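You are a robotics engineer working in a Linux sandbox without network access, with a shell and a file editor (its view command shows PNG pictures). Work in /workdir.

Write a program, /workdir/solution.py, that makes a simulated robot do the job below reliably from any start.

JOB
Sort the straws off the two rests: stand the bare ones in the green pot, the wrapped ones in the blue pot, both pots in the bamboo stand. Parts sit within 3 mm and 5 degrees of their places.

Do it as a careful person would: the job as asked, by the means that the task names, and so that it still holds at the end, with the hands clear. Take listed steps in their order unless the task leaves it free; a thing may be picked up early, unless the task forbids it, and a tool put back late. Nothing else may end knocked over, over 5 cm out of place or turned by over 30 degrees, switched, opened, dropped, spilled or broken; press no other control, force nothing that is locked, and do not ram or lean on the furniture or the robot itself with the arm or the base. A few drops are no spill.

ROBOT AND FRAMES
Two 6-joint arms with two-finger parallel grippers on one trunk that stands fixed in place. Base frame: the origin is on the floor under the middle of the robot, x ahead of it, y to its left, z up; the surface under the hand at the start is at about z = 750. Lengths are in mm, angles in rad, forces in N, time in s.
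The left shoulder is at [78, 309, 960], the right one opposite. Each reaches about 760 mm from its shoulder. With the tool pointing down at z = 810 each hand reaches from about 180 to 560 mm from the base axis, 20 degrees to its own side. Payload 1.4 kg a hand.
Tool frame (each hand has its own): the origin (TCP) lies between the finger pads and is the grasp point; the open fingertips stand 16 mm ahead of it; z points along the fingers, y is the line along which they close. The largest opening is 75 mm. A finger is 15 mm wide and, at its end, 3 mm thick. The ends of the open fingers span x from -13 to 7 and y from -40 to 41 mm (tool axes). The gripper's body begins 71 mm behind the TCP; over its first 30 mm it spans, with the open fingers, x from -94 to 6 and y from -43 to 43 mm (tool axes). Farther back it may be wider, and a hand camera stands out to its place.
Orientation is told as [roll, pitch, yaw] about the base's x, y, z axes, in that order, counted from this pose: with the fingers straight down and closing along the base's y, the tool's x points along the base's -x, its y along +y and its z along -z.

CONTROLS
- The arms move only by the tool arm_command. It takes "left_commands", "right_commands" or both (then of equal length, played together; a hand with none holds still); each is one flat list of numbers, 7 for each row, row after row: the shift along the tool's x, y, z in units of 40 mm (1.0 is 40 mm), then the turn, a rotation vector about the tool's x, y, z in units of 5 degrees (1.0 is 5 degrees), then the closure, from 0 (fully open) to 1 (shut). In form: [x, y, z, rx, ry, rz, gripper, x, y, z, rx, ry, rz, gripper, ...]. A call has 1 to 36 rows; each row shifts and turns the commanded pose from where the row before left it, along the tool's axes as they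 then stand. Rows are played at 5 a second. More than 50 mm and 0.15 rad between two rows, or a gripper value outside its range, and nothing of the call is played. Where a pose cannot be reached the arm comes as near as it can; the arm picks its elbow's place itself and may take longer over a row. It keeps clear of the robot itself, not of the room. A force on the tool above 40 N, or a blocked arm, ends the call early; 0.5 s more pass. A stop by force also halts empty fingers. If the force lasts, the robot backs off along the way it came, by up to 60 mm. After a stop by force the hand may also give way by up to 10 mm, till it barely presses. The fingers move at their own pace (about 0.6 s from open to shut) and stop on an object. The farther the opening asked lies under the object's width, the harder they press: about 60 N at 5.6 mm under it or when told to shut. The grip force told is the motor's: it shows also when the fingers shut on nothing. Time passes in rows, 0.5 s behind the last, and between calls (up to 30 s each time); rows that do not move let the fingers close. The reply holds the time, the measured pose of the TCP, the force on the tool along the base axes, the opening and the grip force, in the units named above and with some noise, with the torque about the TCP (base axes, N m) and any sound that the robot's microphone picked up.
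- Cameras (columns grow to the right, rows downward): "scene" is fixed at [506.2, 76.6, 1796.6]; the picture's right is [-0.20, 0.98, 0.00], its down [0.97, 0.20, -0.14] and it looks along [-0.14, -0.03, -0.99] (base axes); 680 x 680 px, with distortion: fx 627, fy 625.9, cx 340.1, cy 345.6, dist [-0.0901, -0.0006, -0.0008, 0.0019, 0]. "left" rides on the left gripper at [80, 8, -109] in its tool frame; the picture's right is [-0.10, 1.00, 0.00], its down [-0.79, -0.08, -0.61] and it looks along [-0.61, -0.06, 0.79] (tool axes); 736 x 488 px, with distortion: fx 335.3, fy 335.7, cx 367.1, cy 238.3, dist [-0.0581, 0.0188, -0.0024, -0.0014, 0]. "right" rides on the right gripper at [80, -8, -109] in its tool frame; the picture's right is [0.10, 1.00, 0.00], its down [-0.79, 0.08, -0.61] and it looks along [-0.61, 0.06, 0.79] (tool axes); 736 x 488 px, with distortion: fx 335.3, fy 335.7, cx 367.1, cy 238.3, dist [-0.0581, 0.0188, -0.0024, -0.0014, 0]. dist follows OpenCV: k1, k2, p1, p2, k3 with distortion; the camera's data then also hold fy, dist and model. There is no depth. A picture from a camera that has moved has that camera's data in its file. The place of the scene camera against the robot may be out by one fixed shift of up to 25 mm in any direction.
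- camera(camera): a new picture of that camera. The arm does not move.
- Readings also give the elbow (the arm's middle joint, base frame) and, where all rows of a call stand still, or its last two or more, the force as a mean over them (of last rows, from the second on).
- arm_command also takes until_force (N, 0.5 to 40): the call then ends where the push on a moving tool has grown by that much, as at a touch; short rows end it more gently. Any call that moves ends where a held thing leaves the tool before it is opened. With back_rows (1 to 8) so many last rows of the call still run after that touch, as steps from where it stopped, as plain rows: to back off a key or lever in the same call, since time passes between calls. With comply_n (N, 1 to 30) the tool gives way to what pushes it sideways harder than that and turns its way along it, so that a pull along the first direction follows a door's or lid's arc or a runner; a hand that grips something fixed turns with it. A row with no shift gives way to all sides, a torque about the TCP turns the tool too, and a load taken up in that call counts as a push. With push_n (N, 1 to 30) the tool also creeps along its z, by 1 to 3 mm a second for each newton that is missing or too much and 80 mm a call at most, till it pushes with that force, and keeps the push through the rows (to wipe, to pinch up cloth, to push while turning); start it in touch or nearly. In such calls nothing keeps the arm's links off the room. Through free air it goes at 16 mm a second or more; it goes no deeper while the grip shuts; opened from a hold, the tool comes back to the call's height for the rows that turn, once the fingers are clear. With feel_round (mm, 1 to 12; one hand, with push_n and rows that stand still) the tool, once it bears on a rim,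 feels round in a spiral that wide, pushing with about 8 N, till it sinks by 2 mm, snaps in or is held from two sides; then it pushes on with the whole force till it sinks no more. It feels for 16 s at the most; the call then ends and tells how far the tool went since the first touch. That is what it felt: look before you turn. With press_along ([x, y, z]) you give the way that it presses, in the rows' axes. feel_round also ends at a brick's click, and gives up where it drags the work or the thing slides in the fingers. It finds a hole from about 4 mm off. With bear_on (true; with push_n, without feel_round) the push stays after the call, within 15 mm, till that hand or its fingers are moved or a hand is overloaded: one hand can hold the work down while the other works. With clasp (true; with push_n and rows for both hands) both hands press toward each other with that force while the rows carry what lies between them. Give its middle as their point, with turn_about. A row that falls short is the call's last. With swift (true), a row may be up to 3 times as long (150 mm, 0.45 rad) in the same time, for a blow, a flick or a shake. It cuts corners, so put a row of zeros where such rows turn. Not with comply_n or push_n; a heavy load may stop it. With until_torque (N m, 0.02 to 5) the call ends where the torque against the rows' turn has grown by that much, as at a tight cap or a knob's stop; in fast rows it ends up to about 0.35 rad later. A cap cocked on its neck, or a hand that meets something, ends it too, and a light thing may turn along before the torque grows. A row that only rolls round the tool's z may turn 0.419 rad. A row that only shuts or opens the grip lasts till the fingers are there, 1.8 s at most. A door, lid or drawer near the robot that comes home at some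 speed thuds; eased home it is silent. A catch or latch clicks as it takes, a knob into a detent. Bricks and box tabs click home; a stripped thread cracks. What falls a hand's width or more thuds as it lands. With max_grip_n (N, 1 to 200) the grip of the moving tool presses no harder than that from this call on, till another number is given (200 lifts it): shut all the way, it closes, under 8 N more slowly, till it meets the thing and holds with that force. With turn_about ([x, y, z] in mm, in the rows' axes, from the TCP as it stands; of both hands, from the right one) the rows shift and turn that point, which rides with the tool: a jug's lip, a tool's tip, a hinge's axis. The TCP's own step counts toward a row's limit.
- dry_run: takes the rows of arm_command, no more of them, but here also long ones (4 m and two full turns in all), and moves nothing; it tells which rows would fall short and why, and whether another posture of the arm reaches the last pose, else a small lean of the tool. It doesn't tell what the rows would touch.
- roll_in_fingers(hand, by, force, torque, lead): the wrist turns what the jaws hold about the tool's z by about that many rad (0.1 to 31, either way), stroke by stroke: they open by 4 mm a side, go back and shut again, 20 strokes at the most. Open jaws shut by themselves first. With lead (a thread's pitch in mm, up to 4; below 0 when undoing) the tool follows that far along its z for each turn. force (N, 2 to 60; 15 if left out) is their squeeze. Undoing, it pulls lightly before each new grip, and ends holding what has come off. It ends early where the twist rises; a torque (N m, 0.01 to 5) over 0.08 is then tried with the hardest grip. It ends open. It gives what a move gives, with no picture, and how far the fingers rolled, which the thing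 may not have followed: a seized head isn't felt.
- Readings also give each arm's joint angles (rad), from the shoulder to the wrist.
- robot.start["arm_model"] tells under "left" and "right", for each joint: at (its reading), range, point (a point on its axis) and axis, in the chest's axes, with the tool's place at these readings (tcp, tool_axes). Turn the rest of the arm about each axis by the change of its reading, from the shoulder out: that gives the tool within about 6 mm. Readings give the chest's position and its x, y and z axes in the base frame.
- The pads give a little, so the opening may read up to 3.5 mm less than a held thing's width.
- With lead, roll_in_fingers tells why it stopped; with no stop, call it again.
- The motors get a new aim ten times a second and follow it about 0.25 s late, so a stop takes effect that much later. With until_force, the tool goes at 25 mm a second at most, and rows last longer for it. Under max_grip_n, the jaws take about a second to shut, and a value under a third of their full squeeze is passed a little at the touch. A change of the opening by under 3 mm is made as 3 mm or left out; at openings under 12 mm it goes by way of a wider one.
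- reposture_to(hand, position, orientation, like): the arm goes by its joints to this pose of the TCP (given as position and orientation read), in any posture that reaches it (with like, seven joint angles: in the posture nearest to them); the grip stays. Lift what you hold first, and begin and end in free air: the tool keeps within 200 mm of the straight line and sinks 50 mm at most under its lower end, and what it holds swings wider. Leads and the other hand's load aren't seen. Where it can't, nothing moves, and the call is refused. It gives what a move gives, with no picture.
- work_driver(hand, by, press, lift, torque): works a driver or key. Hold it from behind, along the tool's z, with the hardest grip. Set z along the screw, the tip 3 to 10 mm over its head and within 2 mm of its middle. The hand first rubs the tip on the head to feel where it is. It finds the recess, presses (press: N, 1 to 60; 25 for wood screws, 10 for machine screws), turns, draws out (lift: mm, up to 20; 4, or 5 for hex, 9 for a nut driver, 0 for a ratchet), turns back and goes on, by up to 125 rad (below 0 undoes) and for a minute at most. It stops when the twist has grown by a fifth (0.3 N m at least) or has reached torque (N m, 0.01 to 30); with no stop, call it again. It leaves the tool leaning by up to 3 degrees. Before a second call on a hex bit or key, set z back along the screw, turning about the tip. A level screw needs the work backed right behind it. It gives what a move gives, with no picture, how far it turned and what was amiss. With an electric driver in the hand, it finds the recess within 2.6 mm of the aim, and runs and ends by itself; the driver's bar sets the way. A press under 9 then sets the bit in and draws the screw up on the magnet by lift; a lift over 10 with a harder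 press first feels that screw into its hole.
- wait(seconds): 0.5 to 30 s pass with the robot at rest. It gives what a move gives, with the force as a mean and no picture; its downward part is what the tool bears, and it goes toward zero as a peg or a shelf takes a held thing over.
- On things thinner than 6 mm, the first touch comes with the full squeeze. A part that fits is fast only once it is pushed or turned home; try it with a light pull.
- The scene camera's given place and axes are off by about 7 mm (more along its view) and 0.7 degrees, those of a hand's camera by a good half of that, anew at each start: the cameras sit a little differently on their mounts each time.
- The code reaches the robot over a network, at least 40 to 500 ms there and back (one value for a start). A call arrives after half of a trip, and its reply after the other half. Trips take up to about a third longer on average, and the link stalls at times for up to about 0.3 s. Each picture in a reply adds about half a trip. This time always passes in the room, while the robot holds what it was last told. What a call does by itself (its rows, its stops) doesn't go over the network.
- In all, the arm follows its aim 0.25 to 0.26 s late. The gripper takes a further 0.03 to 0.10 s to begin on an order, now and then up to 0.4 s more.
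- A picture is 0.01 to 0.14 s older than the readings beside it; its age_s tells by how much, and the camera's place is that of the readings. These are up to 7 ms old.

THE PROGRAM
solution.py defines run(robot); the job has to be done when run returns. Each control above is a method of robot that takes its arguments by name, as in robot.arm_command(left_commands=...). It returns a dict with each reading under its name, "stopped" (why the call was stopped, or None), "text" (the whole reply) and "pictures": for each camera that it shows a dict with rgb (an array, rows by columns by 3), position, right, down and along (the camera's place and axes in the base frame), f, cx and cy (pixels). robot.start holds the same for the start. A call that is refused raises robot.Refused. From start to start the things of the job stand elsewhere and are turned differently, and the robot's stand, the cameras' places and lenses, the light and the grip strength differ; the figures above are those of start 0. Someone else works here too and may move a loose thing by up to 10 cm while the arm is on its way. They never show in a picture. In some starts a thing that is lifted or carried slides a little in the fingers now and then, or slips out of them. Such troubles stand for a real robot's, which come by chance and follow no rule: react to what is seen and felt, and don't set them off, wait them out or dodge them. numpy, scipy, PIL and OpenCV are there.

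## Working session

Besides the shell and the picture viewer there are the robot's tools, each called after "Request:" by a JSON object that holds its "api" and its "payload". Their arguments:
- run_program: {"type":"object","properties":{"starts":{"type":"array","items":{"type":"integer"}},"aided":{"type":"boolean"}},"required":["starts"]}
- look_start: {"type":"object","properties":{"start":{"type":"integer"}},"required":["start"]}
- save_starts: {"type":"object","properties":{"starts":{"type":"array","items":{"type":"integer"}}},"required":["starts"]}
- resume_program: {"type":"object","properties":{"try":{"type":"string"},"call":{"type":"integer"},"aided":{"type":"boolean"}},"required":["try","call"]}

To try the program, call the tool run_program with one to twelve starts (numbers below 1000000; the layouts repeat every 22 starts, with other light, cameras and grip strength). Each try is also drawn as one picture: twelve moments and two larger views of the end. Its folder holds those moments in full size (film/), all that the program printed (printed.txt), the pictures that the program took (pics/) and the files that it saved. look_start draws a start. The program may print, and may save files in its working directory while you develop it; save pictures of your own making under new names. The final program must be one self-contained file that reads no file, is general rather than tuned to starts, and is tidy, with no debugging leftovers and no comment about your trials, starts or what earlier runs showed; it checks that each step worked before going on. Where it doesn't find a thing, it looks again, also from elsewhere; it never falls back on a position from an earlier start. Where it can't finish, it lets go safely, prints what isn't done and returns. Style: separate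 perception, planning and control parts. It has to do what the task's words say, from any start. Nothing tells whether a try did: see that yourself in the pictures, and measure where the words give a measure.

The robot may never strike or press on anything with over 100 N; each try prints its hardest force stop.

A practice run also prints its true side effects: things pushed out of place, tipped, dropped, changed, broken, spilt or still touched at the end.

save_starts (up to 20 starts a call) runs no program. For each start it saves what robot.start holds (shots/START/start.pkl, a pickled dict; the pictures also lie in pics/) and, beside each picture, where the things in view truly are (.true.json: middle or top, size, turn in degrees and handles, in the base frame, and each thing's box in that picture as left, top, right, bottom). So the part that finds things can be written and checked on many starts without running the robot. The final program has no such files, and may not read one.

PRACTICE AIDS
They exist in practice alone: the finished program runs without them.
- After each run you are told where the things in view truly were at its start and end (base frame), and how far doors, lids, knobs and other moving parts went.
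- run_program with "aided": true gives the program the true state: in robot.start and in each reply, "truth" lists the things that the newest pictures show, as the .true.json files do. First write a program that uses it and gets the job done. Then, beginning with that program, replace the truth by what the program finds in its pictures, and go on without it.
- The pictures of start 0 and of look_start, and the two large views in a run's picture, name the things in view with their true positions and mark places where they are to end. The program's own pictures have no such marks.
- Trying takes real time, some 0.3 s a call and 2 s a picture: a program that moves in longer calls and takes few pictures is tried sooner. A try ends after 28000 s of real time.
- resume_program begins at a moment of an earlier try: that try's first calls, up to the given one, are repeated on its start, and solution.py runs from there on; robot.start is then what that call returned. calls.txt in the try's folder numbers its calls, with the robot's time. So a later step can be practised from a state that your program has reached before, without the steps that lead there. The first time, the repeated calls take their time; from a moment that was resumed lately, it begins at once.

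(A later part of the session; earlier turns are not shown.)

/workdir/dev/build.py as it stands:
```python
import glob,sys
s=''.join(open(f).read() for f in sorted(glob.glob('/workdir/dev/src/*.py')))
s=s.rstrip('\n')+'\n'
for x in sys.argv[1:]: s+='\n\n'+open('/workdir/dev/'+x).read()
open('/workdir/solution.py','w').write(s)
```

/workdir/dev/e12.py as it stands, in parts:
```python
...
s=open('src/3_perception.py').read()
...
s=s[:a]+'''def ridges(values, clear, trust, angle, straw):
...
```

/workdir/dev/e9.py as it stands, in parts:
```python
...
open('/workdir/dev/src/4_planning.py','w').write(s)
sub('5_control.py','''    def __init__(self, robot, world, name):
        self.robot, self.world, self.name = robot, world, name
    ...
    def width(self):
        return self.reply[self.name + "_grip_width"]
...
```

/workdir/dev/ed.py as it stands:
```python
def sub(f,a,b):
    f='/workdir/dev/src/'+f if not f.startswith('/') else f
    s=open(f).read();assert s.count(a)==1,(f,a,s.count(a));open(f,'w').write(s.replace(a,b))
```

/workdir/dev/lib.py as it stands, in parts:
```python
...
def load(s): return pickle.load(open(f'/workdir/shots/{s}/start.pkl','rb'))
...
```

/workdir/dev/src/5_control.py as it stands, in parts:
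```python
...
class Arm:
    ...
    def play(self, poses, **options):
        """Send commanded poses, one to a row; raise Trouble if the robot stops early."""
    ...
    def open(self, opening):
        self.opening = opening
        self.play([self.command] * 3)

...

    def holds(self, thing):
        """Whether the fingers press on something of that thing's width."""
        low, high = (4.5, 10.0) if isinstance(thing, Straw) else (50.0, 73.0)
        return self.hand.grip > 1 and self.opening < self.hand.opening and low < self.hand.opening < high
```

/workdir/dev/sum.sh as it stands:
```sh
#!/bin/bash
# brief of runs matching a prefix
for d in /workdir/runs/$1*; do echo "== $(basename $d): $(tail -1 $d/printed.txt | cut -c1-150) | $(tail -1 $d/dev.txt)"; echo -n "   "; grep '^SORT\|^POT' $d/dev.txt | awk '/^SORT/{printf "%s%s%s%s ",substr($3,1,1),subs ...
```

```bash
cd /workdir/dev; cat > t60.py <<'EOF'
import pickle,glob,numpy as np,sys
allf=[]
for d in sorted(glob.glob('/workdir/runs/0*')):
    n=int(d.split('/')[-1][:3])
    if n not in (15,17,18,19,22,23,27): continue
    try: L=pickle.load(open(d+'/log.pkl','rb'))
    except Exception as e: continue
    for h in ('left','right'):
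        prev=None;seq=[]
        for i,r in enumerate(L):
            w,f=r.get(h+'_grip_width'),r.get(h+'_finger_force')
            if w is None: continue
            c=r['args'].get(h+'_commands')
            if c: cmd=75*(1-c[-1])
            elif i==0: cmd=75
            if cmd<6: seq.append((i,w,f,r['clock']))
            else:
                if len(seq)>2:
                    a=np.array(seq[1:])
                    if a[:,2].min()<0.6*np.median(a[:,2]) or np.ptp(a[:,1])>1.5: print(d[14:],h,' '.join('%d:%.1f/%.1f'%s[:3] for s in seq))
                    if a[0,1]>50: allf+=list(a[:,2])
                seq=[]
    del L
print(np.percentile(allf,[0,0.1,1,10,50,90,100]),len(allf))
EOF
python t60.py 2>&1 | cut -c1-420 | tail -50
```

```text
015_start118 left 352:65.0/3.1 353:65.0/2.7 354:65.0/1.8 355:65.0/2.1 358:65.0/2.9 359:65.0/2.6 362:65.0/3.0 365:65.0/2.6 366:65.0/2.0 367:65.0/2.6 368:65.0/2.9 369:63.0/13.7
015_start118 right 310:65.0/2.5 311:65.0/2.7 312:65.0/3.4 313:61.1/5.2 316:61.1/5.6 317:61.1/5.4 320:61.1/5.7 321:61.1/6.0 324:61.1/5.4 325:61.1/5.7
017_start15 right 111:62.3/4.2 112:59.5/12.5 113:56.7/5.6 116:56.7/5.8 119:56.7/5.9 120:56.7/5.0 121:56.7/5.5 124:56.7/5.4 125:56.7/5.9 126:56.7/5.5 127:56.7/5.3 128:56.7/5.8 131:56.7/6.1
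018_start130 left 350:65.0/2.8 351:65.0/2.8 352:65.0/3.2 353:61.1/5.4 356:61.1/5.7 359:61.1/6.1 362:61.1/5.5
018_start138 right 178:6.7/5.6 179:6.7/4.8 180:6.5/8.7 183:6.5/8.7 185:6.5/8.6
018_start152 right 46:65.2/2.8 47:65.2/2.8 48:65.2/2.3 51:60.8/5.0 52:60.8/5.2 53:60.8/5.0 56:60.8/5.3 57:60.8/4.5
019_start161 left 387:64.0/3.4 388:64.0/3.8 389:64.0/3.5 390:59.7/7.0 393:59.7/6.2 394:59.7/6.3 395:59.7/6.6 396:59.7/6.7 399:59.7/7.0 402:59.7/6.4
019_start167 right 362:65.0/3.3 363:65.0/2.7 364:65.0/2.5 365:61.0/5.3 368:61.0/5.6 369:61.0/5.9 370:61.0/5.8 371:61.0/5.3 374:61.0/5.4 375:61.0/5.8 378:61.0/5.6
023_start214 right 60:6.0/23.6 61:6.0/22.9 62:6.0/23.8 64:6.0/23.3 67:6.0/23.4 70:6.5/8.0
027_start226 right 418:65.4/4.1 419:65.2/2.5 420:65.2/2.8 421:65.1/3.1 424:65.1/3.3 425:65.1/3.3 426:65.2/3.0 429:65.1/3.6 430:65.1/2.8 431:65.1/1.7 432:65.1/3.0 433:65.1/3.1 436:65.2/3.4
[ 1.7     1.9566  2.2     2.6     3.2     4.5    13.7   ] 1784
```

```bash
cd /workdir/dev; python build.py harness.py
```

```text
(no output)
```

Request:
{"api": "run_program", "payload": {"starts": [2012,2013]}}

```text
start 2012: the program ran to its end; ended at 1242 s after 541 calls; force stops 0; side effects: none; picture: runs/035_start2012/film.png
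truly, at the start (base frame, mm): green paper pot middle [630.0, -97.0, 824.0], turned -33.0 degrees; bare straw middle [541.0, 179.0, 771.0], turned -90.0 degrees; bare straw middle [535.0, 272.0, 771.0], turned -90.0 degrees; bare straw middle [557.0, -276.0, 771.0], turned -94.0 degrees; bare straw middle [551.0, -369.0, 771.0], turned -94.0 degrees; bare straw middle [531.0, 117.0, 771.0], turned -90.0 degrees; bare straw middle [565.0, -308.0, 771.0], turned -94.0 degrees; bare straw middle [527.0, 210.0, 771.0], turned -90.0 degrees; blue paper pot middle [726.0, 36.0, 824.0], turned -158.0 degrees; sleeved straw middle [541.0, 241.0, 772.0], turned -90.0 degrees; sleeved straw middle [564.0, -401.0, 772.0], turned -94.0 degrees; sleeved straw middle [534.0, 148.0, 772.0], turned -90.0 degrees; sleeved straw middle [574.0, -246.0, 772.0], turned -94.0 degrees; sleeved straw middle [564.0, -339.0, 772.0], turned -94.0 degrees; straw rest middle [535.0, 195.0, 761.0], turned -90.0 degrees
truly, at the end (base frame, mm): green paper pot middle [497.0, -142.0, 832.0], turned -33.0 degrees; bare straw middle [489.0, -126.0, 857.0], turned -108.0 degrees; bare straw middle [476.0, -124.0, 862.0], turned -117.0 degrees; bare straw middle [508.0, -131.0, 856.0], turned -82.0 degrees; bare straw middle [514.0, -141.0, 857.0], turned -72.0 degrees; bare straw middle [520.0, -148.0, 860.0], turned -110.0 degrees; bare straw middle [515.0, -134.0, 859.0], turned -90.0 degrees; bare straw middle [489.0, -165.0, 860.0], turned -129.0 degrees; blue paper pot middle [494.0, -17.0, 832.0], turned 180.0 degrees; sleeved straw middle [477.0, 5.0, 871.0], turned -124.0 degrees; sleeved straw middle [472.0, -24.0, 868.0], turned 175.0 degrees; sleeved straw middle [469.0, -15.0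, 870.0], turned -103.0 degrees; sleeved straw middle [480.0, -22.0, 868.0], turned -95.0 degrees; sleeved straw middle [479.0, -31.0, 866.0], turned -146.0 degrees
Done.

start 2013: the program ran to its end; ended at 920 s after 488 calls; force stops 0; side effects: none; picture: runs/035_start2013/film.png
truly, at the start (base frame, mm): green paper pot middle [721.0, -92.0, 824.0], turned -155.0 degrees; bare straw middle [522.0, 238.0, 771.0], turned -91.0 degrees; bare straw middle [517.0, 331.0, 771.0], turned -91.0 degrees; bare straw middle [559.0, -223.0, 771.0], turned -88.0 degrees; bare straw middle [562.0, -316.0, 771.0], turned -88.0 degrees; bare straw middle [510.0, 176.0, 771.0], turned -91.0 degrees; bare straw middle [570.0, -254.0, 771.0], turned -88.0 degrees; bare straw middle [508.0, 269.0, 771.0], turned -91.0 degrees; blue paper pot middle [625.0, 57.0, 824.0], turned 56.0 degrees; sleeved straw middle [522.0, 300.0, 772.0], turned -91.0 degrees; sleeved straw middle [578.0, -346.0, 772.0], turned -88.0 degrees; sleeved straw middle [514.0, 207.0, 772.0], turned -91.0 degrees; sleeved straw middle [572.0, -192.0, 772.0], turned -88.0 degrees; sleeved straw middle [571.0, -285.0, 772.0], turned -88.0 degrees; bamboo stand middle [495.0, -30.0, 765.0], turned -90.0 degrees; straw rest middle [516.0, 254.0, 761.0], turned -91.0 degrees
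truly, at the end (base frame, mm): green paper pot middle [495.0, -92.0, 832.0], turned -163.0 degrees; bare straw middle [500.0, -75.0, 857.0], turned -129.0 degrees; bare straw middle [514.0, -81.0, 859.0], turned -118.0 degrees; bare straw middle [501.0, -84.0, 859.0], turned -73.0 degrees; bare straw middle [508.0, -86.0, 859.0], turned -63.0 degrees; bare straw middle [506.0, -78.0, 858.0], turned -120.0 degrees; bare straw middle [490.0, -78.0, 857.0], turned -76.0 degrees; bare straw middle [519.0, -89.0, 860.0], turned -117.0 degrees; blue paper pot middle [495.0, 32.0, 832.0], turned 48.0 degrees; sleeved straw middle [485.0, 57.0, 871.0], turned -118.0 degrees; sleeved straw middle [472.0, 18.0, 871.0], turned -66.0 degrees; sleeved straw middle [524.0, 32.0, 871.0], turned -118.0 degrees; sleeved straw middle [478.0, 23.0, 870.0], turned -66.0 degrees; sleeved straw middle [472.0, 27.0, 869.0], turned -67.0 degrees
Done.
```

```bash
cd /workdir/dev; cp final_candidate.py ../solution.py; ./sum.sh 035; sed -i 's/(15,17,18,19,22,23,27)/(35,)/' t60.py; python t60.py | cut -c1-400
```

```text
== 035_start2012: Done. | cpu 134 calls 541
   Pbl lb56 lb56 lb56 lb56R lb56 rb62R rb62 rb62R rb62 rb62R rb62 lw56 lw62R lw62 rw56R rw56 rw56R rw56 rw56R rw56 Pgr Pbl 
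 placed [-2.3 0.2 0.2]; placed [1.9 0.3 0.3]; placed [-0.1 -0.1 0.2];
== 035_start2013: Done. | cpu 120 calls 488
   Pgr lb50 lb50 lb50 lb56 rb68R rb62 rb62R rb62 rb62R rb62 lw62 lw62 rw68R rw62 rw68R rw62 rw68R rw62 Pgr Pbl 
 placed [-0.2 -0.9 0.4]; placed [0.2 0. 0.1]; placed [ 0.5 -0.7 0.2];
[2.     2.0177 2.177  2.69   3.45   4.4    4.8   ] 60
```

```bash
cd /workdir; cat > solution.py <<'EOF'
def run(robot):
    s=robot.start
    print([l for l in s['text'].split('\n') if l.startswith(('left_pos','left_grip','left_fing','left_ori','left_force')) or not l.startswith(('left','right','chest'))],s.get('stopped'))
    for i in range(4):
        r=robot.wait(seconds=0.5);print(r['left_grip_width'],r['left_finger_force'])
    for c in ('left','right'):
        r=robot.camera(camera=c);print([(t['name'],t['centre'],t['tilt']) for t in r['truth'] if 'blue' in t['name']])
EOF
cd dev; python - <<'EOF'
import cv2,numpy as np
a=cv2.imread('/workdir/runs/030_start2012/pics/018_scene.png');b=cv2.imread('/workdir/runs/030_start2012/pics/075_scene.png');c=cv2.imread('/workdir/runs/030_start2012/pics/461_scene.png')
cv2.imwrite('/workdir/view/a.png',cv2.resize(np.hstack([x[380:640,170:420] for x in (a,b,c)]),None,fx=1.8,fy=1.8,interpolation=cv2.INTER_CUBIC))
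EOF
```

```text
(no output)
```

Request:
{"api": "resume_program", "payload": {"try": "030_start2012", "call": 53, "aided": true}}

```text
start 2012: the program ran to its end; ended at 135 s after 6 calls; force stops 0; side effects: sort pot blue is still touched; picture: runs/036_start2012/film.png
truly, at the start (base frame, mm): green paper pot middle [630.0, -97.0, 824.0], turned -33.0 degrees; bare straw middle [541.0, 179.0, 771.0], turned -90.0 degrees; bare straw middle [535.0, 272.0, 771.0], turned -90.0 degrees; bare straw middle [557.0, -276.0, 771.0], turned -94.0 degrees; bare straw middle [551.0, -369.0, 771.0], turned -94.0 degrees; bare straw middle [531.0, 117.0, 771.0], turned -90.0 degrees; bare straw middle [565.0, -308.0, 771.0], turned -94.0 degrees; bare straw middle [527.0, 210.0, 771.0], turned -90.0 degrees; blue paper pot middle [726.0, 36.0, 824.0], turned -158.0 degrees; sleeved straw middle [541.0, 241.0, 772.0], turned -90.0 degrees; sleeved straw middle [564.0, -401.0, 772.0], turned -94.0 degrees; sleeved straw middle [534.0, 148.0, 772.0], turned -90.0 degrees; sleeved straw middle [574.0, -246.0, 772.0], turned -94.0 degrees; sleeved straw middle [564.0, -339.0, 772.0], turned -94.0 degrees; straw rest middle [535.0, 195.0, 761.0], turned -90.0 degrees
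truly, at the end (base frame, mm): green paper pot middle [630.0, -97.0, 824.0], turned -33.0 degrees; bare straw middle [541.0, 179.0, 771.0], turned -90.0 degrees; bare straw middle [535.0, 272.0, 771.0], turned -90.0 degrees; bare straw middle [557.0, -276.0, 771.0], turned -94.0 degrees; bare straw middle [551.0, -369.0, 771.0], turned -94.0 degrees; bare straw middle [531.0, 117.0, 771.0], turned -90.0 degrees; bare straw middle [565.0, -308.0, 771.0], turned -94.0 degrees; bare straw middle [527.0, 210.0, 771.0], turned -90.0 degrees; blue paper pot middle [703.0, 3.0, 839.0], turned -173.0 degrees; sleeved straw middle [541.0, 241.0, 772.0], turned -90.0 degrees; sleeved straw middle [564.0, -401.0, 772.0], turned -94.0 degrees; sleeved straw middle [534.0, 148.0, 772.0], turned -90.0 degrees; sleeved straw middle [574.0, -246.0, 772.0], turned -94.0 degrees; sleeved straw middle [564.0, -339.0, 772.0], turned -94.0 degrees; bamboo stand middle [495.0, -80.0, 765.0], turned -90.0 degrees; straw rest middle [562.0, -323.0, 761.0], turned -94.0 degrees
['clock: 127.7', 'left_position: [693.7, 9.8, 843.2]', 'left_orientation: [0.043, -1.082, -0.606]', 'left_force: [7.1, -2.3, -1.4]', 'left_grip_width: 61.3', 'left_finger_force: 4.0'] None
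61.3 3.9
61.3 3.7
61.3 3.8
61.3 3.3
[('blue paper pot', [703.0, 3.0, 839.0], 0)]
[('blue paper pot', [703.0, 3.0, 839.0], 0)]
```

```bash
cd /workdir; cp dev/final_candidate.py solution.py
```

```text
(no output)
```

View /workdir/view/a.png

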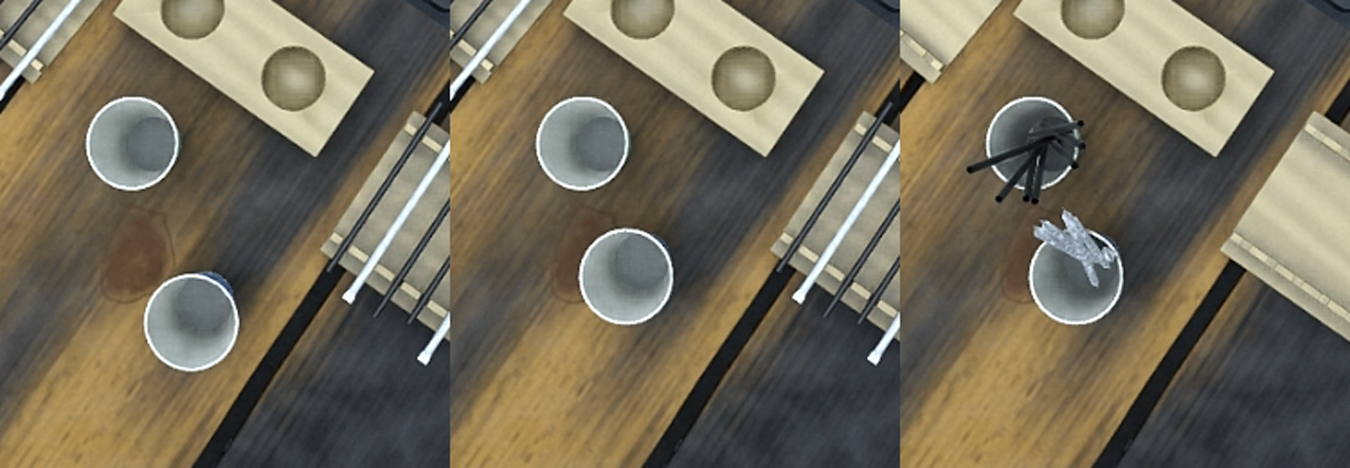

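```bash
cd /workdir/runs; grep -H "slipped\|left the tool" */printed.txt | cut -c1-150; echo; ls | wc -l; grep -c . /dev/null; grep -h "lean" 0{19,22,23,27}*/dev.txt | wc -l; cd ../dev; sed -n '/^def fit_held/,/^def /p' src/3_perception.py; grep -n "SLIP_OF\|^def carry_height" src/*.py; sed -n '/^def carry_height/,/^def /p' src/4_planning.py
```

```text
016_start9/printed.txt:Trouble: the left arm stopped: stopped in row 12 (left hand): the held thing left the tool; the commanded pose is now the measu
030_start2012/printed.txt:Trouble: the blue pot slipped out of the left hand

173
0
1197
def fit_held(world, own, other, thing, slip):
    """Fit a held thing to the views of its own and the other hand. Tell the shares found.

    It is sought as it was, then as if it had slid a little, then swung ever farther about the grasp.
    """
    before, axis, best = world.snapshot(), thing.axis, (-np.inf, None, None)
    wide = 1.5 * slip + spread(0.7, 1.5)
    trials = [(0, slip / 4, (own, other)), (0, slip, (own, other)), (0, slip, (other, own)), (0, wide, (own, other))]
    for swing, doubt, views in trials + [(swing, wide, (other, own)) for swing in (2, -2, 4, -4, -6)]:
        world.restore(before)
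        thing.state = turn("y", swing * slip[1]) @ thing.state
        world.loosen(thing, doubt)
        shares = {view: world.observe(view) for view in views}
        turned = np.arccos(min(thing.axis @ axis, 1))
        score = (shares[own].get(thing, FOUND) + 2 * shares[other].get(thing, FOUND)) / 3 - 0.5 * turned
        if score > best[0] + 0.08:
            best = score, {**shares[own], **shares[other]}, world.snapshot()
        if best[0] > (0.85 if doubt is not wide else WELL_FOUND):
            break
    world.restore(best[2])
    return best[1]


def came_along(world, view, pot, held):
src/3_perception.py:306:SLIP_OF_STRAW = spread((0, 6, 0), (0, 0, 1))
src/3_perception.py:307:SLIP_OF_POT = spread((0.7, 2.5, 0.3), (3, 0.3, 2))
src/3_perception.py:501:    world.put(pot, hand.pose @ held, IN_FINGERS + SLIP_OF_POT, hand)
src/4_planning.py:434:def carry_height(*places):
src/6_task.py:356:            self.regard(arm, observer, straw, SLIP_OF_STRAW, pot)
src/6_task.py:362:                self.regard(arm, observer, straw, SLIP_OF_STRAW / 2, pot)
src/6_task.py:398:        world.loosen(straw, SLIP_OF_STRAW / 3)
src/6_task.py:483:            self.regard(arm, observer, pot, SLIP_OF_POT, stand)
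src/6_task.py:490:                self.regard(arm, observer, pot, SLIP_OF_POT / 3, stand)
def carry_height(*places):
    """The height of a pot's foot on its way: just above the table, or above the stand if one of the places is there."""
    return TABLE + 15 + (Stand.HEIGHT if max(place[2] for place in places) > TABLE + 4 else 0)


def pot_hold(held, place, heading, tip=0.0):
```

```bash
cd /workdir/dev; cp src_v8/5_control.py src/5_control.py; python - <<'EOF'
from ed import *
sub('5_control.py','''    def holds(self, thing):
        """Whether the fingers press on something of that thing's width."""
        low, high = (4.5, 10.0) if isinstance(thing, Straw) else (50.0, 73.0)
        return self.hand.grip > 1 and self.opening < self.hand.opening and low < self.hand.opening < high
''','''    def spans(self, thing):
        """Whether the fingers, on their way to shut, stand about as far apart as that thing is wide."""
        low, high = (4.5, 10.0) if isinstance(thing, Straw) else (50.0, 73.0)
        return max(low, self.opening) < self.hand.opening < high

    def holds(self, thing):
        """Whether the fingers press on the thing. A weak grip is given time to build up, and is read again."""
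        if self.spans(thing) and self.hand.grip <= 1:
            self.play([self.command] * 3)
        return self.spans(thing) and self.hand.grip > 1
''')
EOF
python build.py; python chk.py; diff ../solution.py final_candidate.py; cp ../solution.py final_candidate.py; grep -n "holds(" ../solution.py; md5sum ../solution.py
```

```text
unused ['run']
1757a1758
>         """Close the fingers with that force; give them more time if the grip has not built up yet."""
1760,1764c1761,1762
< 
<     def spans(self, thing):
<         """Whether the fingers, on their way to shut, stand about as far apart as that thing is wide."""
<         low, high = (4.5, 10.0) if isinstance(thing, Straw) else (50.0, 73.0)
<         return max(low, self.opening) < self.hand.opening < high
---
>         if self.hand.grip < force / 2:
>             self.play([self.command] * 3)
1767,1770c1765,1767
<         """Whether the fingers press on the thing. A weak grip is given time to build up, and is read again."""
<         if self.spans(thing) and self.hand.grip <= 1:
<             self.play([self.command] * 3)
<         return self.spans(thing) and self.hand.grip > 1
---
>         """Whether the fingers press on something of that thing's width."""
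>         low, high = (4.5, 10.0) if isinstance(thing, Straw) else (50.0, 73.0)
>         return self.hand.grip > 1 and self.opening < self.hand.opening and low < self.hand.opening < high
1554:def pot_holds(world, hand, pot, held, place, margin):
1572:    for cost, hold in itertools.islice(pot_holds(world, hand, pot, held, place, margin), 3):
1585:                  for cost, hold in itertools.islice(pot_holds(world, hand, pot, held, pot.place, 5), 1)]
1766:    def holds(self, thing):
1825:        if not arm.holds(thing):
2107:        if not arm.holds(straw):
2133:            if arm.holds(straw):
2140:        slipped = not arm.holds(straw)
2212:            if pot.parent is arm.hand and arm.holds(pot):
2230:        if not arm.holds(pot):
2304:            if isinstance(thing, Straw) and not arm.holds(thing):
2307:                if arm.holds(thing):
02559eb3240b9d67ea2bc41def8db71b  ../solution.py
```

Request:
{"api": "run_program", "payload": {"starts": [3001,3002,3003,3004,3005,3006,3007,3008,3009,3010,3011]}}

```text
start 3001: the program ran to its end; ended at 830 s after 343 calls; force stops 0; side effects: none; picture: runs/037_start3001/film.png
truly, at the start (base frame, mm): green paper pot middle [623.0, -72.0, 824.0], turned 38.0 degrees; bare straw middle [471.0, 280.0, 771.0], turned -89.0 degrees; bare straw middle [462.0, 373.0, 771.0], turned -89.0 degrees; bare straw middle [488.0, -294.0, 771.0], turned -119.0 degrees; bare straw middle [443.0, -375.0, 771.0], turned -119.0 degrees; bare straw middle [462.0, 218.0, 771.0], turned -89.0 degrees; bare straw middle [482.0, -326.0, 771.0], turned -119.0 degrees; bare straw middle [456.0, 311.0, 771.0], turned -89.0 degrees; blue paper pot middle [683.0, 71.0, 824.0], turned 164.0 degrees; sleeved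 straw middle [468.0, 342.0, 772.0], turned -89.0 degrees; sleeved straw middle [441.0, -410.0, 772.0], turned -119.0 degrees; sleeved straw middle [464.0, 249.0, 772.0], turned -89.0 degrees; sleeved straw middle [516.0, -274.0, 772.0], turned -119.0 degrees; sleeved straw middle [467.0, -353.0, 772.0], turned -119.0 degrees; straw rest middle [464.0, 296.0, 761.0], turned -89.0 degrees; straw rest middle [472.0, -338.0, 761.0], turned -119.0 degrees
truly, at the end (base frame, mm): green paper pot middle [446.0, -93.0, 832.0], turned 36.0 degrees; bare straw middle [458.0, -103.0, 856.0], turned -141.0 degrees; bare straw middle [455.0, -76.0, 860.0], turned -117.0 degrees; bare straw middle [459.0, -84.0, 857.0], turned -64.0 degrees; bare straw middle [467.0, -83.0, 860.0], turned -74.0 degrees; bare straw middle [455.0, -97.0, 858.0], turned -125.0 degrees; bare straw middle [455.0, -69.0, 860.0], turned -79.0 degrees; bare straw middle [457.0, -110.0, 858.0], turned -122.0 degrees; blue paper pot middle [445.0, 33.0, 832.0], turned 126.0 degrees; sleeved straw middle [460.0, 22.0, 865.0], turned -155.0 degrees; sleeved straw middle [455.0, 52.0, 866.0], turned -96.0 degrees; sleeved straw middle [454.0, 10.0, 869.0], turned -149.0 degrees; sleeved straw middle [430.0, 50.0, 868.0], turned -109.0 degrees; sleeved straw middle [421.0, 47.0, 870.0], turned -116.0 degrees; straw rest middle [472.0, -338.0, 761.0], turned -119.0 degrees; straw rest middle [464.0, 296.0, 761.0], turned -88.0 degrees
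Done.

start 3002: the program ran to its end; ended at 1012 s after 529 calls; force stops 0; side effects: sort pot blue broken; picture: runs/037_start3002/film.png
truly, at the start (base frame, mm): green paper pot middle [630.0, -97.0, 824.0], turned -33.0 degrees; bare straw middle [541.0, 179.0, 771.0], turned -90.0 degrees; bare straw middle [535.0, 272.0, 771.0], turned -90.0 degrees; bare straw middle [557.0, -276.0, 771.0], turned -94.0 degrees; bare straw middle [551.0, -369.0, 771.0], turned -94.0 degrees; bare straw middle [531.0, 117.0, 771.0], turned -90.0 degrees; bare straw middle [565.0, -308.0, 771.0], turned -94.0 degrees; bare straw middle [527.0, 210.0, 771.0], turned -90.0 degrees; blue paper pot middle [726.0, 36.0, 824.0], turned -158.0 degrees; sleeved straw middle [541.0, 241.0, 772.0], turned -90.0 degrees; sleeved straw middle [564.0, -401.0, 772.0], turned -94.0 degrees; sleeved straw middle [534.0, 148.0, 772.0], turned -90.0 degrees; sleeved straw middle [574.0, -246.0, 772.0], turned -94.0 degrees; sleeved straw middle [564.0, -339.0, 772.0], turned -94.0 degrees; straw rest middle [535.0, 195.0, 761.0], turned -90.0 degrees
truly, at the end (base frame, mm): green paper pot middle [496.0, -143.0, 832.0], turned -33.0 degrees; bare straw middle [485.0, -159.0, 857.0], turned -136.0 degrees; bare straw middle [475.0, -164.0, 862.0], turned -119.0 degrees; bare straw middle [506.0, -146.0, 861.0], turned -73.0 degrees; bare straw middle [509.0, -136.0, 856.0], turned -56.0 degrees; bare straw middle [517.0, -143.0, 858.0], turned -126.0 degrees; bare straw middle [514.0, -149.0, 858.0], turned -53.0 degrees; bare straw middle [503.0, -162.0, 858.0], turned -133.0 degrees; blue paper pot middle [494.0, -17.0, 832.0], turned -180.0 degrees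; sleeved straw middle [466.0, -21.0, 871.0], turned -125.0 degrees; sleeved straw middle [496.0, -38.0, 868.0], turned -97.0 degrees; sleeved straw middle [488.0, -41.0, 870.0], turned -125.0 degrees; sleeved straw middle [478.0, -29.0, 867.0], turned -98.0 degrees; sleeved straw middle [482.0, -37.0, 870.0], turned 165.0 degrees
Done.

start 3003: the program ran to its end; ended at 972 s after 511 calls; force stops 0; side effects: none; picture: runs/037_start3003/film.png
truly, at the start (base frame, mm): green paper pot middle [721.0, -92.0, 824.0], turned -155.0 degrees; bare straw middle [522.0, 238.0, 771.0], turned -91.0 degrees; bare straw middle [517.0, 331.0, 771.0], turned -91.0 degrees; bare straw middle [559.0, -223.0, 771.0], turned -88.0 degrees; bare straw middle [562.0, -316.0, 771.0], turned -88.0 degrees; bare straw middle [510.0, 176.0, 771.0], turned -91.0 degrees; bare straw middle [570.0, -254.0, 771.0], turned -88.0 degrees; bare straw middle [508.0, 269.0, 771.0], turned -91.0 degrees; blue paper pot middle [625.0, 57.0, 824.0], turned 56.0 degrees; sleeved straw middle [522.0, 300.0, 772.0], turned -91.0 degrees; sleeved straw middle [578.0, -346.0, 772.0], turned -88.0 degrees; sleeved straw middle [514.0, 207.0, 772.0], turned -91.0 degrees; sleeved straw middle [572.0, -192.0, 772.0], turned -88.0 degrees; sleeved straw middle [571.0, -285.0, 772.0], turned -88.0 degrees; straw rest middle [516.0, 254.0, 761.0], turned -91.0 degrees
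truly, at the end (base frame, mm): green paper pot middle [495.0, -92.0, 832.0], turned 173.0 degrees; bare straw middle [517.0, -89.0, 859.0], turned -145.0 degrees; bare straw middle [493.0, -113.0, 858.0], turned -148.0 degrees; bare straw middle [505.0, -102.0, 857.0], turned -111.0 degrees; bare straw middle [501.0, -108.0, 859.0], turned -67.0 degrees; bare straw middle [518.0, -96.0, 859.0], turned -147.0 degrees; bare straw middle [511.0, -99.0, 857.0], turned 19.0 degrees; bare straw middle [510.0, -109.0, 859.0], turned -139.0 degrees; blue paper pot middle [495.0, 32.0, 832.0], turned 55.0 degrees; sleeved straw middle [521.0, 36.0, 870.0], turned -109.0 degrees; sleeved straw middle [511.0, 34.0, 866.0], turned -36.0 degrees; sleeved straw middle [515.0, 19.0, 869.0], turned -121.0 degrees; sleeved straw middle [508.0, 24.0, 868.0], turned -59.0 degrees; sleeved straw middle [515.0, 27.0, 867.0], turned -61.0 degrees
Done.

start 3004: the program ran to its end; ended at 728 s after 373 calls; force stops 0; side effects: none; picture: runs/037_start3004/film.png
truly, at the start (base frame, mm): green paper pot middle [587.0, -139.0, 824.0], turned 94.0 degrees; bare straw middle [411.0, 187.0, 771.0], turned -88.0 degrees; bare straw middle [402.0, 280.0, 771.0], turned -88.0 degrees; bare straw middle [457.0, -310.0, 771.0], turned -93.0 degrees; bare straw middle [451.0, -403.0, 771.0], turned -93.0 degrees; bare straw middle [402.0, 125.0, 771.0], turned -88.0 degrees; bare straw middle [465.0, -342.0, 771.0], turned -93.0 degrees; bare straw middle [396.0, 217.0, 771.0], turned -88.0 degrees; blue paper pot middle [491.0, -22.0, 824.0], turned -98.0 degrees; sleeved straw middle [408.0, 249.0, 772.0], turned -88.0 degrees; sleeved straw middle [465.0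, -435.0, 772.0], turned -93.0 degrees; sleeved straw middle [404.0, 156.0, 772.0], turned -88.0 degrees; sleeved straw middle [473.0, -280.0, 772.0], turned -93.0 degrees; sleeved straw middle [463.0, -373.0, 772.0], turned -93.0 degrees; bamboo stand middle [345.0, -80.0, 765.0], turned -90.0 degrees; straw rest middle [404.0, 202.0, 761.0], turned -88.0 degrees
truly, at the end (base frame, mm): green paper pot middle [345.0, -143.0, 832.0], turned 138.0 degrees; bare straw middle [336.0, -156.0, 857.0], turned -63.0 degrees; bare straw middle [332.0, -123.0, 860.0], turned -61.0 degrees; bare straw middle [356.0, -122.0, 860.0], turned -29.0 degrees; bare straw middle [347.0, -130.0, 856.0], turned -23.0 degrees; bare straw middle [323.0, -148.0, 860.0], turned -14.0 degrees; bare straw middle [344.0, -122.0, 858.0], turned -44.0 degrees; bare straw middle [322.0, -157.0, 862.0], turned -79.0 degrees; blue paper pot middle [346.0, -17.0, 832.0], turned -107.0 degrees; sleeved straw middle [352.0, -36.0, 866.0], turned -138.0 degrees; sleeved straw middle [368.0, -17.0, 868.0], turned -60.0 degrees; sleeved straw middle [356.0, -30.0, 866.0], turned -138.0 degrees; sleeved straw middle [367.0, -25.0, 867.0], turned -61.0 degrees; sleeved straw middle [368.0, -5.0, 869.0], turned -69.0 degrees; straw rest middle [461.0, -357.0, 761.0], turned -93.0 degrees
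Done.

start 3005: the program ran to its end; ended at 867 s after 444 calls; force stops 0; side effects: none; picture: runs/037_start3005/film.png
truly, at the start (base frame, mm): green paper pot middle [704.0, -136.0, 824.0], turned -8.0 degrees; bare straw middle [529.0, 234.0, 771.0], turned -90.0 degrees; bare straw middle [523.0, 327.0, 771.0], turned -90.0 degrees; bare straw middle [543.0, -290.0, 771.0], turned -100.0 degrees; bare straw middle [528.0, -382.0, 771.0], turned -100.0 degrees; bare straw middle [518.0, 172.0, 771.0], turned -90.0 degrees; bare straw middle [548.0, -322.0, 771.0], turned -100.0 degrees; bare straw middle [515.0, 265.0, 771.0], turned -90.0 degrees; blue paper pot middle [692.0, 9.0, 824.0], turned 85.0 degrees; sleeved straw middle [528.0, 296.0, 772.0], turned -90.0 degrees; sleeved straw middle [537.0, -415.0, 772.0], turned -100.0 degrees; sleeved straw middle [521.0, 203.0, 772.0], turned -90.0 degrees; sleeved straw middle [563.0, -262.0, 772.0], turned -100.0 degrees; sleeved straw middle [543.0, -353.0, 772.0], turned -100.0 degrees; straw rest middle [523.0, 250.0, 761.0], turned -90.0 degrees; straw rest middle [543.0, -337.0, 761.0], turned -100.0 degrees
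truly, at the end (base frame, mm): green paper pot middle [494.0, -93.0, 832.0], turned -6.0 degrees; bare straw middle [509.0, -103.0, 857.0], turned -120.0 degrees; bare straw middle [491.0, -67.0, 861.0], turned -128.0 degrees; bare straw middle [505.0, -92.0, 857.0], turned -55.0 degrees; bare straw middle [513.0, -90.0, 858.0], turned -60.0 degrees; bare straw middle [512.0, -97.0, 858.0], turned -122.0 degrees; bare straw middle [508.0, -84.0, 856.0], turned -51.0 degrees; bare straw middle [508.0, -75.0, 858.0], turned -115.0 degrees; blue paper pot middle [494.0, 32.0, 832.0], turned 91.0 degrees; sleeved straw middle [478.0, 15.0, 868.0], turned -107.0 degrees; sleeved straw middle [468.0, 25.0, 870.0], turned -90.0 degrees; sleeved straw middle [492.0, 13.0, 866.0], turned -109.0 degrees; sleeved straw middle [473.0, 31.0, 871.0], turned -85.0 degrees; sleeved straw middle [466.0, 33.0, 872.0], turned -88.0 degrees
Done.

start 3006: the program ran to its end; ended at 779 s after 352 calls; force stops 0; side effects: none; picture: runs/037_start3006/film.png
truly, at the start (base frame, mm): green paper pot middle [643.0, -100.0, 824.0], turned -30.0 degrees; bare straw middle [478.0, 282.0, 771.0], turned -85.0 degrees; bare straw middle [463.0, 374.0, 771.0], turned -85.0 degrees; bare straw middle [470.0, -249.0, 771.0], turned -102.0 degrees; bare straw middle [450.0, -340.0, 771.0], turned -102.0 degrees; bare straw middle [473.0, 219.0, 771.0], turned -85.0 degrees; bare straw middle [473.0, -281.0, 771.0], turned -102.0 degrees; bare straw middle [461.0, 311.0, 771.0], turned -85.0 degrees; blue paper pot middle [621.0, 52.0, 824.0], turned 13.0 degrees; sleeved straw middle [471.0, 343.0, 772.0], turned -85.0 degrees; sleeved straw middle [458.0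, -373.0, 772.0], turned -102.0 degrees; sleeved straw middle [473.0, 250.0, 772.0], turned -85.0 degrees; sleeved straw middle [491.0, -221.0, 772.0], turned -102.0 degrees; sleeved straw middle [467.0, -311.0, 772.0], turned -102.0 degrees; straw rest middle [467.0, -296.0, 761.0], turned -102.0 degrees; bamboo stand middle [445.0, 20.0, 765.0], turned -90.0 degrees
truly, at the end (base frame, mm): green paper pot middle [443.0, -44.0, 832.0], turned -29.0 degrees; bare straw middle [434.0, -61.0, 859.0], turned -135.0 degrees; bare straw middle [424.0, -52.0, 859.0], turned -117.0 degrees; bare straw middle [458.0, -29.0, 859.0], turned -80.0 degrees; bare straw middle [465.0, -45.0, 858.0], turned -65.0 degrees; bare straw middle [433.0, -54.0, 856.0], turned -125.0 degrees; bare straw middle [451.0, -27.0, 857.0], turned -76.0 degrees; bare straw middle [436.0, -69.0, 861.0], turned -118.0 degrees; blue paper pot middle [443.0, 83.0, 832.0], turned 0.0 degrees; sleeved straw middle [463.0, 69.0, 869.0], turned -123.0 degrees; sleeved straw middle [461.0, 90.0, 866.0], turned -79.0 degrees; sleeved straw middle [458.0, 63.0, 869.0], turned -122.0 degrees; sleeved straw middle [457.0, 83.0, 867.0], turned -72.0 degrees; sleeved straw middle [465.0, 78.0, 867.0], turned -86.0 degrees; straw rest middle [467.0, -296.0, 761.0], turned -102.0 degrees; straw rest middle [470.0, 297.0, 761.0], turned -84.0 degrees
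Done.

start 3007: the program ran to its end; ended at 769 s after 367 calls; force stops 0; side effects: none; picture: runs/037_start3007/film.png
truly, at the start (base frame, mm): green paper pot middle [647.0, -70.0, 824.0], turned -51.0 degrees; bare straw middle [489.0, 233.0, 771.0], turned -90.0 degrees; bare straw middle [484.0, 326.0, 771.0], turned -90.0 degrees; bare straw middle [446.0, -270.0, 771.0], turned -93.0 degrees; bare straw middle [441.0, -363.0, 771.0], turned -93.0 degrees; bare straw middle [478.0, 171.0, 771.0], turned -90.0 degrees; bare straw middle [454.0, -302.0, 771.0], turned -93.0 degrees; bare straw middle [475.0, 264.0, 771.0], turned -90.0 degrees; blue paper pot middle [670.0, 71.0, 824.0], turned 2.0 degrees; sleeved straw middle [489.0, 295.0, 772.0], turned -90.0 degrees; sleeved straw middle [454.0, -395.0, 772.0], turned -93.0 degrees; sleeved straw middle [481.0, 202.0, 772.0], turned -90.0 degrees; sleeved straw middle [462.0, -240.0, 772.0], turned -93.0 degrees; sleeved straw middle [453.0, -333.0, 772.0], turned -93.0 degrees; straw rest middle [451.0, -317.0, 761.0], turned -93.0 degrees; straw rest middle [483.0, 249.0, 761.0], turned -90.0 degrees
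truly, at the end (base frame, mm): green paper pot middle [445.0, -92.0, 832.0], turned -93.0 degrees; bare straw middle [461.0, -87.0, 859.0], turned -161.0 degrees; bare straw middle [468.0, -80.0, 860.0], turned -169.0 degrees; bare straw middle [457.0, -101.0, 856.0], turned -106.0 degrees; bare straw middle [458.0, -109.0, 859.0], turned -101.0 degrees; bare straw middle [460.0, -94.0, 859.0], turned -168.0 degrees; bare straw middle [467.0, -98.0, 860.0], turned -110.0 degrees; bare straw middle [469.0, -88.0, 860.0], turned -158.0 degrees; blue paper pot middle [444.0, 32.0, 832.0], turned -13.0 degrees; sleeved straw middle [468.0, 21.0, 870.0], turned -124.0 degrees; sleeved straw middle [451.0, 17.0, 867.0], turned -81.0 degrees; sleeved straw middle [458.0, 11.0, 869.0], turned -119.0 degrees; sleeved straw middle [444.0, 20.0, 867.0], turned -75.0 degrees; sleeved straw middle [443.0, 13.0, 866.0], turned -70.0 degrees; straw rest middle [451.0, -317.0, 761.0], turned -93.0 degrees
Done.

start 3008: the program ran to its end; ended at 777 s after 417 calls; force stops 0; side effects: none; picture: runs/037_start3008/film.png
truly, at the start (base frame, mm): green paper pot middle [609.0, -40.0, 824.0], turned -1.0 degrees; bare straw middle [470.0, 243.0, 771.0], turned -91.0 degrees; bare straw middle [466.0, 336.0, 771.0], turned -91.0 degrees; bare straw middle [451.0, -177.0, 771.0], turned -92.0 degrees; bare straw middle [447.0, -270.0, 771.0], turned -92.0 degrees; bare straw middle [459.0, 181.0, 772.0], turned -91.0 degrees; bare straw middle [460.0, -208.0, 771.0], turned -92.0 degrees; bare straw middle [457.0, 274.0, 771.0], turned -91.0 degrees; blue paper pot middle [588.0, 72.0, 824.0], turned -66.0 degrees; sleeved straw middle [471.0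, 305.0, 772.0], turned -91.0 degrees; sleeved straw middle [461.0, -301.0, 772.0], turned -92.0 degrees; sleeved straw middle [462.0, 212.0, 772.0], turned -91.0 degrees; sleeved straw middle [467.0, -146.0, 772.0], turned -92.0 degrees; sleeved straw middle [459.0, -239.0, 772.0], turned -92.0 degrees; bamboo stand middle [445.0, 20.0, 765.0], turned -90.0 degrees; straw rest middle [464.0, 258.0, 761.0], turned -91.0 degrees
truly, at the end (base frame, mm): green paper pot middle [445.0, -42.0, 832.0], turned -25.0 degrees; bare straw middle [461.0, -28.0, 859.0], turned -125.0 degrees; bare straw middle [450.0, -58.0, 857.0], turned -129.0 degrees; bare straw middle [461.0, -44.0, 856.0], turned -95.0 degrees; bare straw middle [469.0, -47.0, 860.0], turned -90.0 degrees; bare straw middle [459.0, -37.0, 859.0], turned -140.0 degrees; bare straw middle [466.0, -34.0, 860.0], turned -95.0 degrees; bare straw middle [457.0, -22.0, 859.0], turned -136.0 degrees; blue paper pot middle [446.0, 83.0, 832.0], turned -65.0 degrees; sleeved straw middle [469.0, 73.0, 869.0], turned -111.0 degrees; sleeved straw middle [469.0, 87.0, 868.0], turned -58.0 degrees; sleeved straw middle [456.0, 63.0, 866.0], turned -117.0 degrees; sleeved straw middle [458.0, 96.0, 866.0], turned -53.0 degrees; sleeved straw middle [454.0, 103.0, 868.0], turned -53.0 degrees; straw rest middle [465.0, 258.0, 761.0], turned -91.0 degrees
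Done.

start 3009: the program ran to its end; ended at 813 s after 432 calls; force stops 0; side effects: none; picture: runs/037_start3009/film.png
truly, at the start (base frame, mm): green paper pot middle [606.0, -198.0, 824.0], turned 68.0 degrees; bare straw middle [529.0, 94.0, 771.0], turned -89.0 degrees; bare straw middle [521.0, 187.0, 771.0], turned -89.0 degrees; bare straw middle [453.0, -392.0, 771.0], turned -69.0 degrees; bare straw middle [486.0, -479.0, 771.0], turned -69.0 degrees; bare straw middle [520.0, 32.0, 772.0], turned -89.0 degrees; bare straw middle [473.0, -418.0, 771.0], turned -69.0 degrees; bare straw middle [514.0, 125.0, 771.0], turned -89.0 degrees; blue paper pot middle [642.0, -85.0, 824.0], turned 3.0 degrees; sleeved straw middle [527.0, 156.0, 772.0], turned -89.0 degrees; sleeved straw middle [511.0, -503.0, 772.0], turned -69.0 degrees; sleeved straw middle [522.0, 63.0, 772.0], turned -89.0 degrees; sleeved straw middle [455.0, -358.0, 772.0], turned -69.0 degrees; sleeved straw middle [485.0, -447.0, 772.0], turned -69.0 degrees; straw rest middle [523.0, 110.0, 761.0], turned -89.0 degrees; straw rest middle [476.0, -433.0, 761.0], turned -69.0 degrees
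truly, at the end (base frame, mm): green paper pot middle [444.0, -192.0, 832.0], turned 11.0 degrees; bare straw middle [447.0, -208.0, 857.0], turned 172.0 degrees; bare straw middle [465.0, -202.0, 859.0], turned 172.0 degrees; bare straw middle [455.0, -212.0, 859.0], turned -131.0 degrees; bare straw middle [467.0, -196.0, 860.0], turned -143.0 degrees; bare straw middle [452.0, -203.0, 858.0], turned 178.0 degrees; bare straw middle [440.0, -210.0, 857.0], turned -130.0 degrees; bare straw middle [459.0, -207.0, 859.0], turned 173.0 degrees; blue paper pot middle [444.0, -66.0, 832.0], turned -10.0 degrees; sleeved straw middle [458.0, -65.0, 868.0], turned -134.0 degrees; sleeved straw middle [464.0, -72.0, 867.0], turned -90.0 degrees; sleeved straw middle [456.0, -72.0, 867.0], turned -140.0 degrees; sleeved straw middle [468.0, -63.0, 869.0], turned -92.0 degrees; sleeved straw middle [460.0, -78.0, 866.0], turned -101.0 degrees; straw rest middle [476.0, -432.0, 761.0], turned -69.0 degrees
Done.

start 3010: the program ran to its end; ended at 1033 s after 441 calls; force stops 0; side effects: none; picture: runs/037_start3010/film.png
truly, at the start (base frame, mm): green paper pot middle [695.0, -161.0, 824.0], turned -153.0 degrees; bare straw middle [489.0, 180.0, 771.0], turned -91.0 degrees; bare straw middle [484.0, 273.0, 771.0], turned -91.0 degrees; bare straw middle [467.0, -321.0, 771.0], turned -95.0 degrees; bare straw middle [459.0, -414.0, 771.0], turned -95.0 degrees; bare straw middle [477.0, 118.0, 771.0], turned -91.0 degrees; bare straw middle [474.0, -353.0, 771.0], turned -95.0 degrees; bare straw middle [475.0, 211.0, 771.0], turned -91.0 degrees; blue paper pot middle [575.0, -99.0, 824.0], turned 8.0 degrees; sleeved straw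 middle [489.0, 242.0, 772.0], turned -91.0 degrees; sleeved straw middle [471.0, -446.0, 772.0], turned -95.0 degrees; sleeved straw middle [481.0, 149.0, 772.0], turned -91.0 degrees; sleeved straw middle [484.0, -292.0, 772.0], turned -95.0 degrees; sleeved straw middle [472.0, -384.0, 772.0], turned -95.0 degrees; straw rest middle [483.0, 195.0, 761.0], turned -91.0 degrees; straw rest middle [470.0, -368.0, 761.0], turned -95.0 degrees
truly, at the end (base frame, mm): green paper pot middle [444.0, -143.0, 832.0], turned -138.0 degrees; bare straw middle [444.0, -162.0, 858.0], turned -137.0 degrees; bare straw middle [451.0, -167.0, 859.0], turned -115.0 degrees; bare straw middle [450.0, -124.0, 857.0], turned -69.0 degrees; bare straw middle [457.0, -137.0, 857.0], turned -59.0 degrees; bare straw middle [445.0, -154.0, 858.0], turned -121.0 degrees; bare straw middle [464.0, -134.0, 859.0], turned -59.0 degrees; bare straw middle [437.0, -166.0, 860.0], turned -131.0 degrees; blue paper pot middle [444.0, -16.0, 832.0], turned 9.0 degrees; sleeved straw middle [455.0, -39.0, 869.0], turned -125.0 degrees; sleeved straw middle [418.0, -18.0, 870.0], turned -85.0 degrees; sleeved straw middle [446.0, -42.0, 870.0], turned -126.0 degrees; sleeved straw middle [463.0, -17.0, 866.0], turned -91.0 degrees; sleeved straw middle [461.0, -5.0, 866.0], turned -74.0 degrees; straw rest middle [470.0, -368.0, 761.0], turned -95.0 degrees
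Done.

start 3011: the program ran to its end; ended at 800 s after 371 calls; force stops 0; side effects: none; picture: runs/037_start3011/film.png
truly, at the start (base frame, mm): green paper pot middle [516.0, -146.0, 824.0], turned -170.0 degrees; bare straw middle [391.0, 179.0, 771.0], turned -90.0 degrees; bare straw middle [385.0, 272.0, 771.0], turned -90.0 degrees; bare straw middle [365.0, -348.0, 771.0], turned -76.0 degrees; bare straw middle [388.0, -438.0, 771.0], turned -76.0 degrees; bare straw middle [381.0, 117.0, 771.0], turned -90.0 degrees; bare straw middle [382.0, -376.0, 771.0], turned -76.0 degrees; bare straw middle [377.0, 210.0, 771.0], turned -90.0 degrees; blue paper pot middle [489.0, -12.0, 824.0], turned 123.0 degrees; sleeved straw middle [391.0, 241.0, 772.0], turned -90.0 degrees; sleeved straw middle [409.0, -465.0, 772.0], turned -76.0 degrees; sleeved straw middle [384.0, 148.0, 772.0], turned -90.0 degrees; sleeved straw middle [372.0, -314.0, 772.0], turned -76.0 degrees; sleeved straw middle [390.0, -406.0, 772.0], turned -76.0 degrees; bamboo stand middle [345.0, -80.0, 765.0], turned -90.0 degrees; straw rest middle [383.0, -391.0, 761.0], turned -76.0 degrees
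truly, at the end (base frame, mm): green paper pot middle [345.0, -144.0, 832.0], turned -135.0 degrees; bare straw middle [362.0, -146.0, 857.0], turned -94.0 degrees; bare straw middle [364.0, -153.0, 858.0], turned -81.0 degrees; bare straw middle [361.0, -129.0, 860.0], turned -37.0 degrees; bare straw middle [355.0, -134.0, 859.0], turned -16.0 degrees; bare straw middle [354.0, -143.0, 860.0], turned -89.0 degrees; bare straw middle [352.0, -124.0, 858.0], turned -50.0 degrees; bare straw middle [343.0, -125.0, 857.0], turned -90.0 degrees; blue paper pot middle [344.0, -18.0, 832.0], turned 101.0 degrees; sleeved straw middle [353.0, -41.0, 870.0], turned -148.0 degrees; sleeved straw middle [349.0, 2.0, 866.0], turned -62.0 degrees; sleeved straw middle [359.0, -36.0, 868.0], turned -164.0 degrees; sleeved straw middle [362.0, -5.0, 867.0], turned -81.0 degrees; sleeved straw middle [366.0, -14.0, 868.0], turned -83.0 degrees; straw rest middle [383.0, -392.0, 761.0], turned -76.0 degrees
Done.
```

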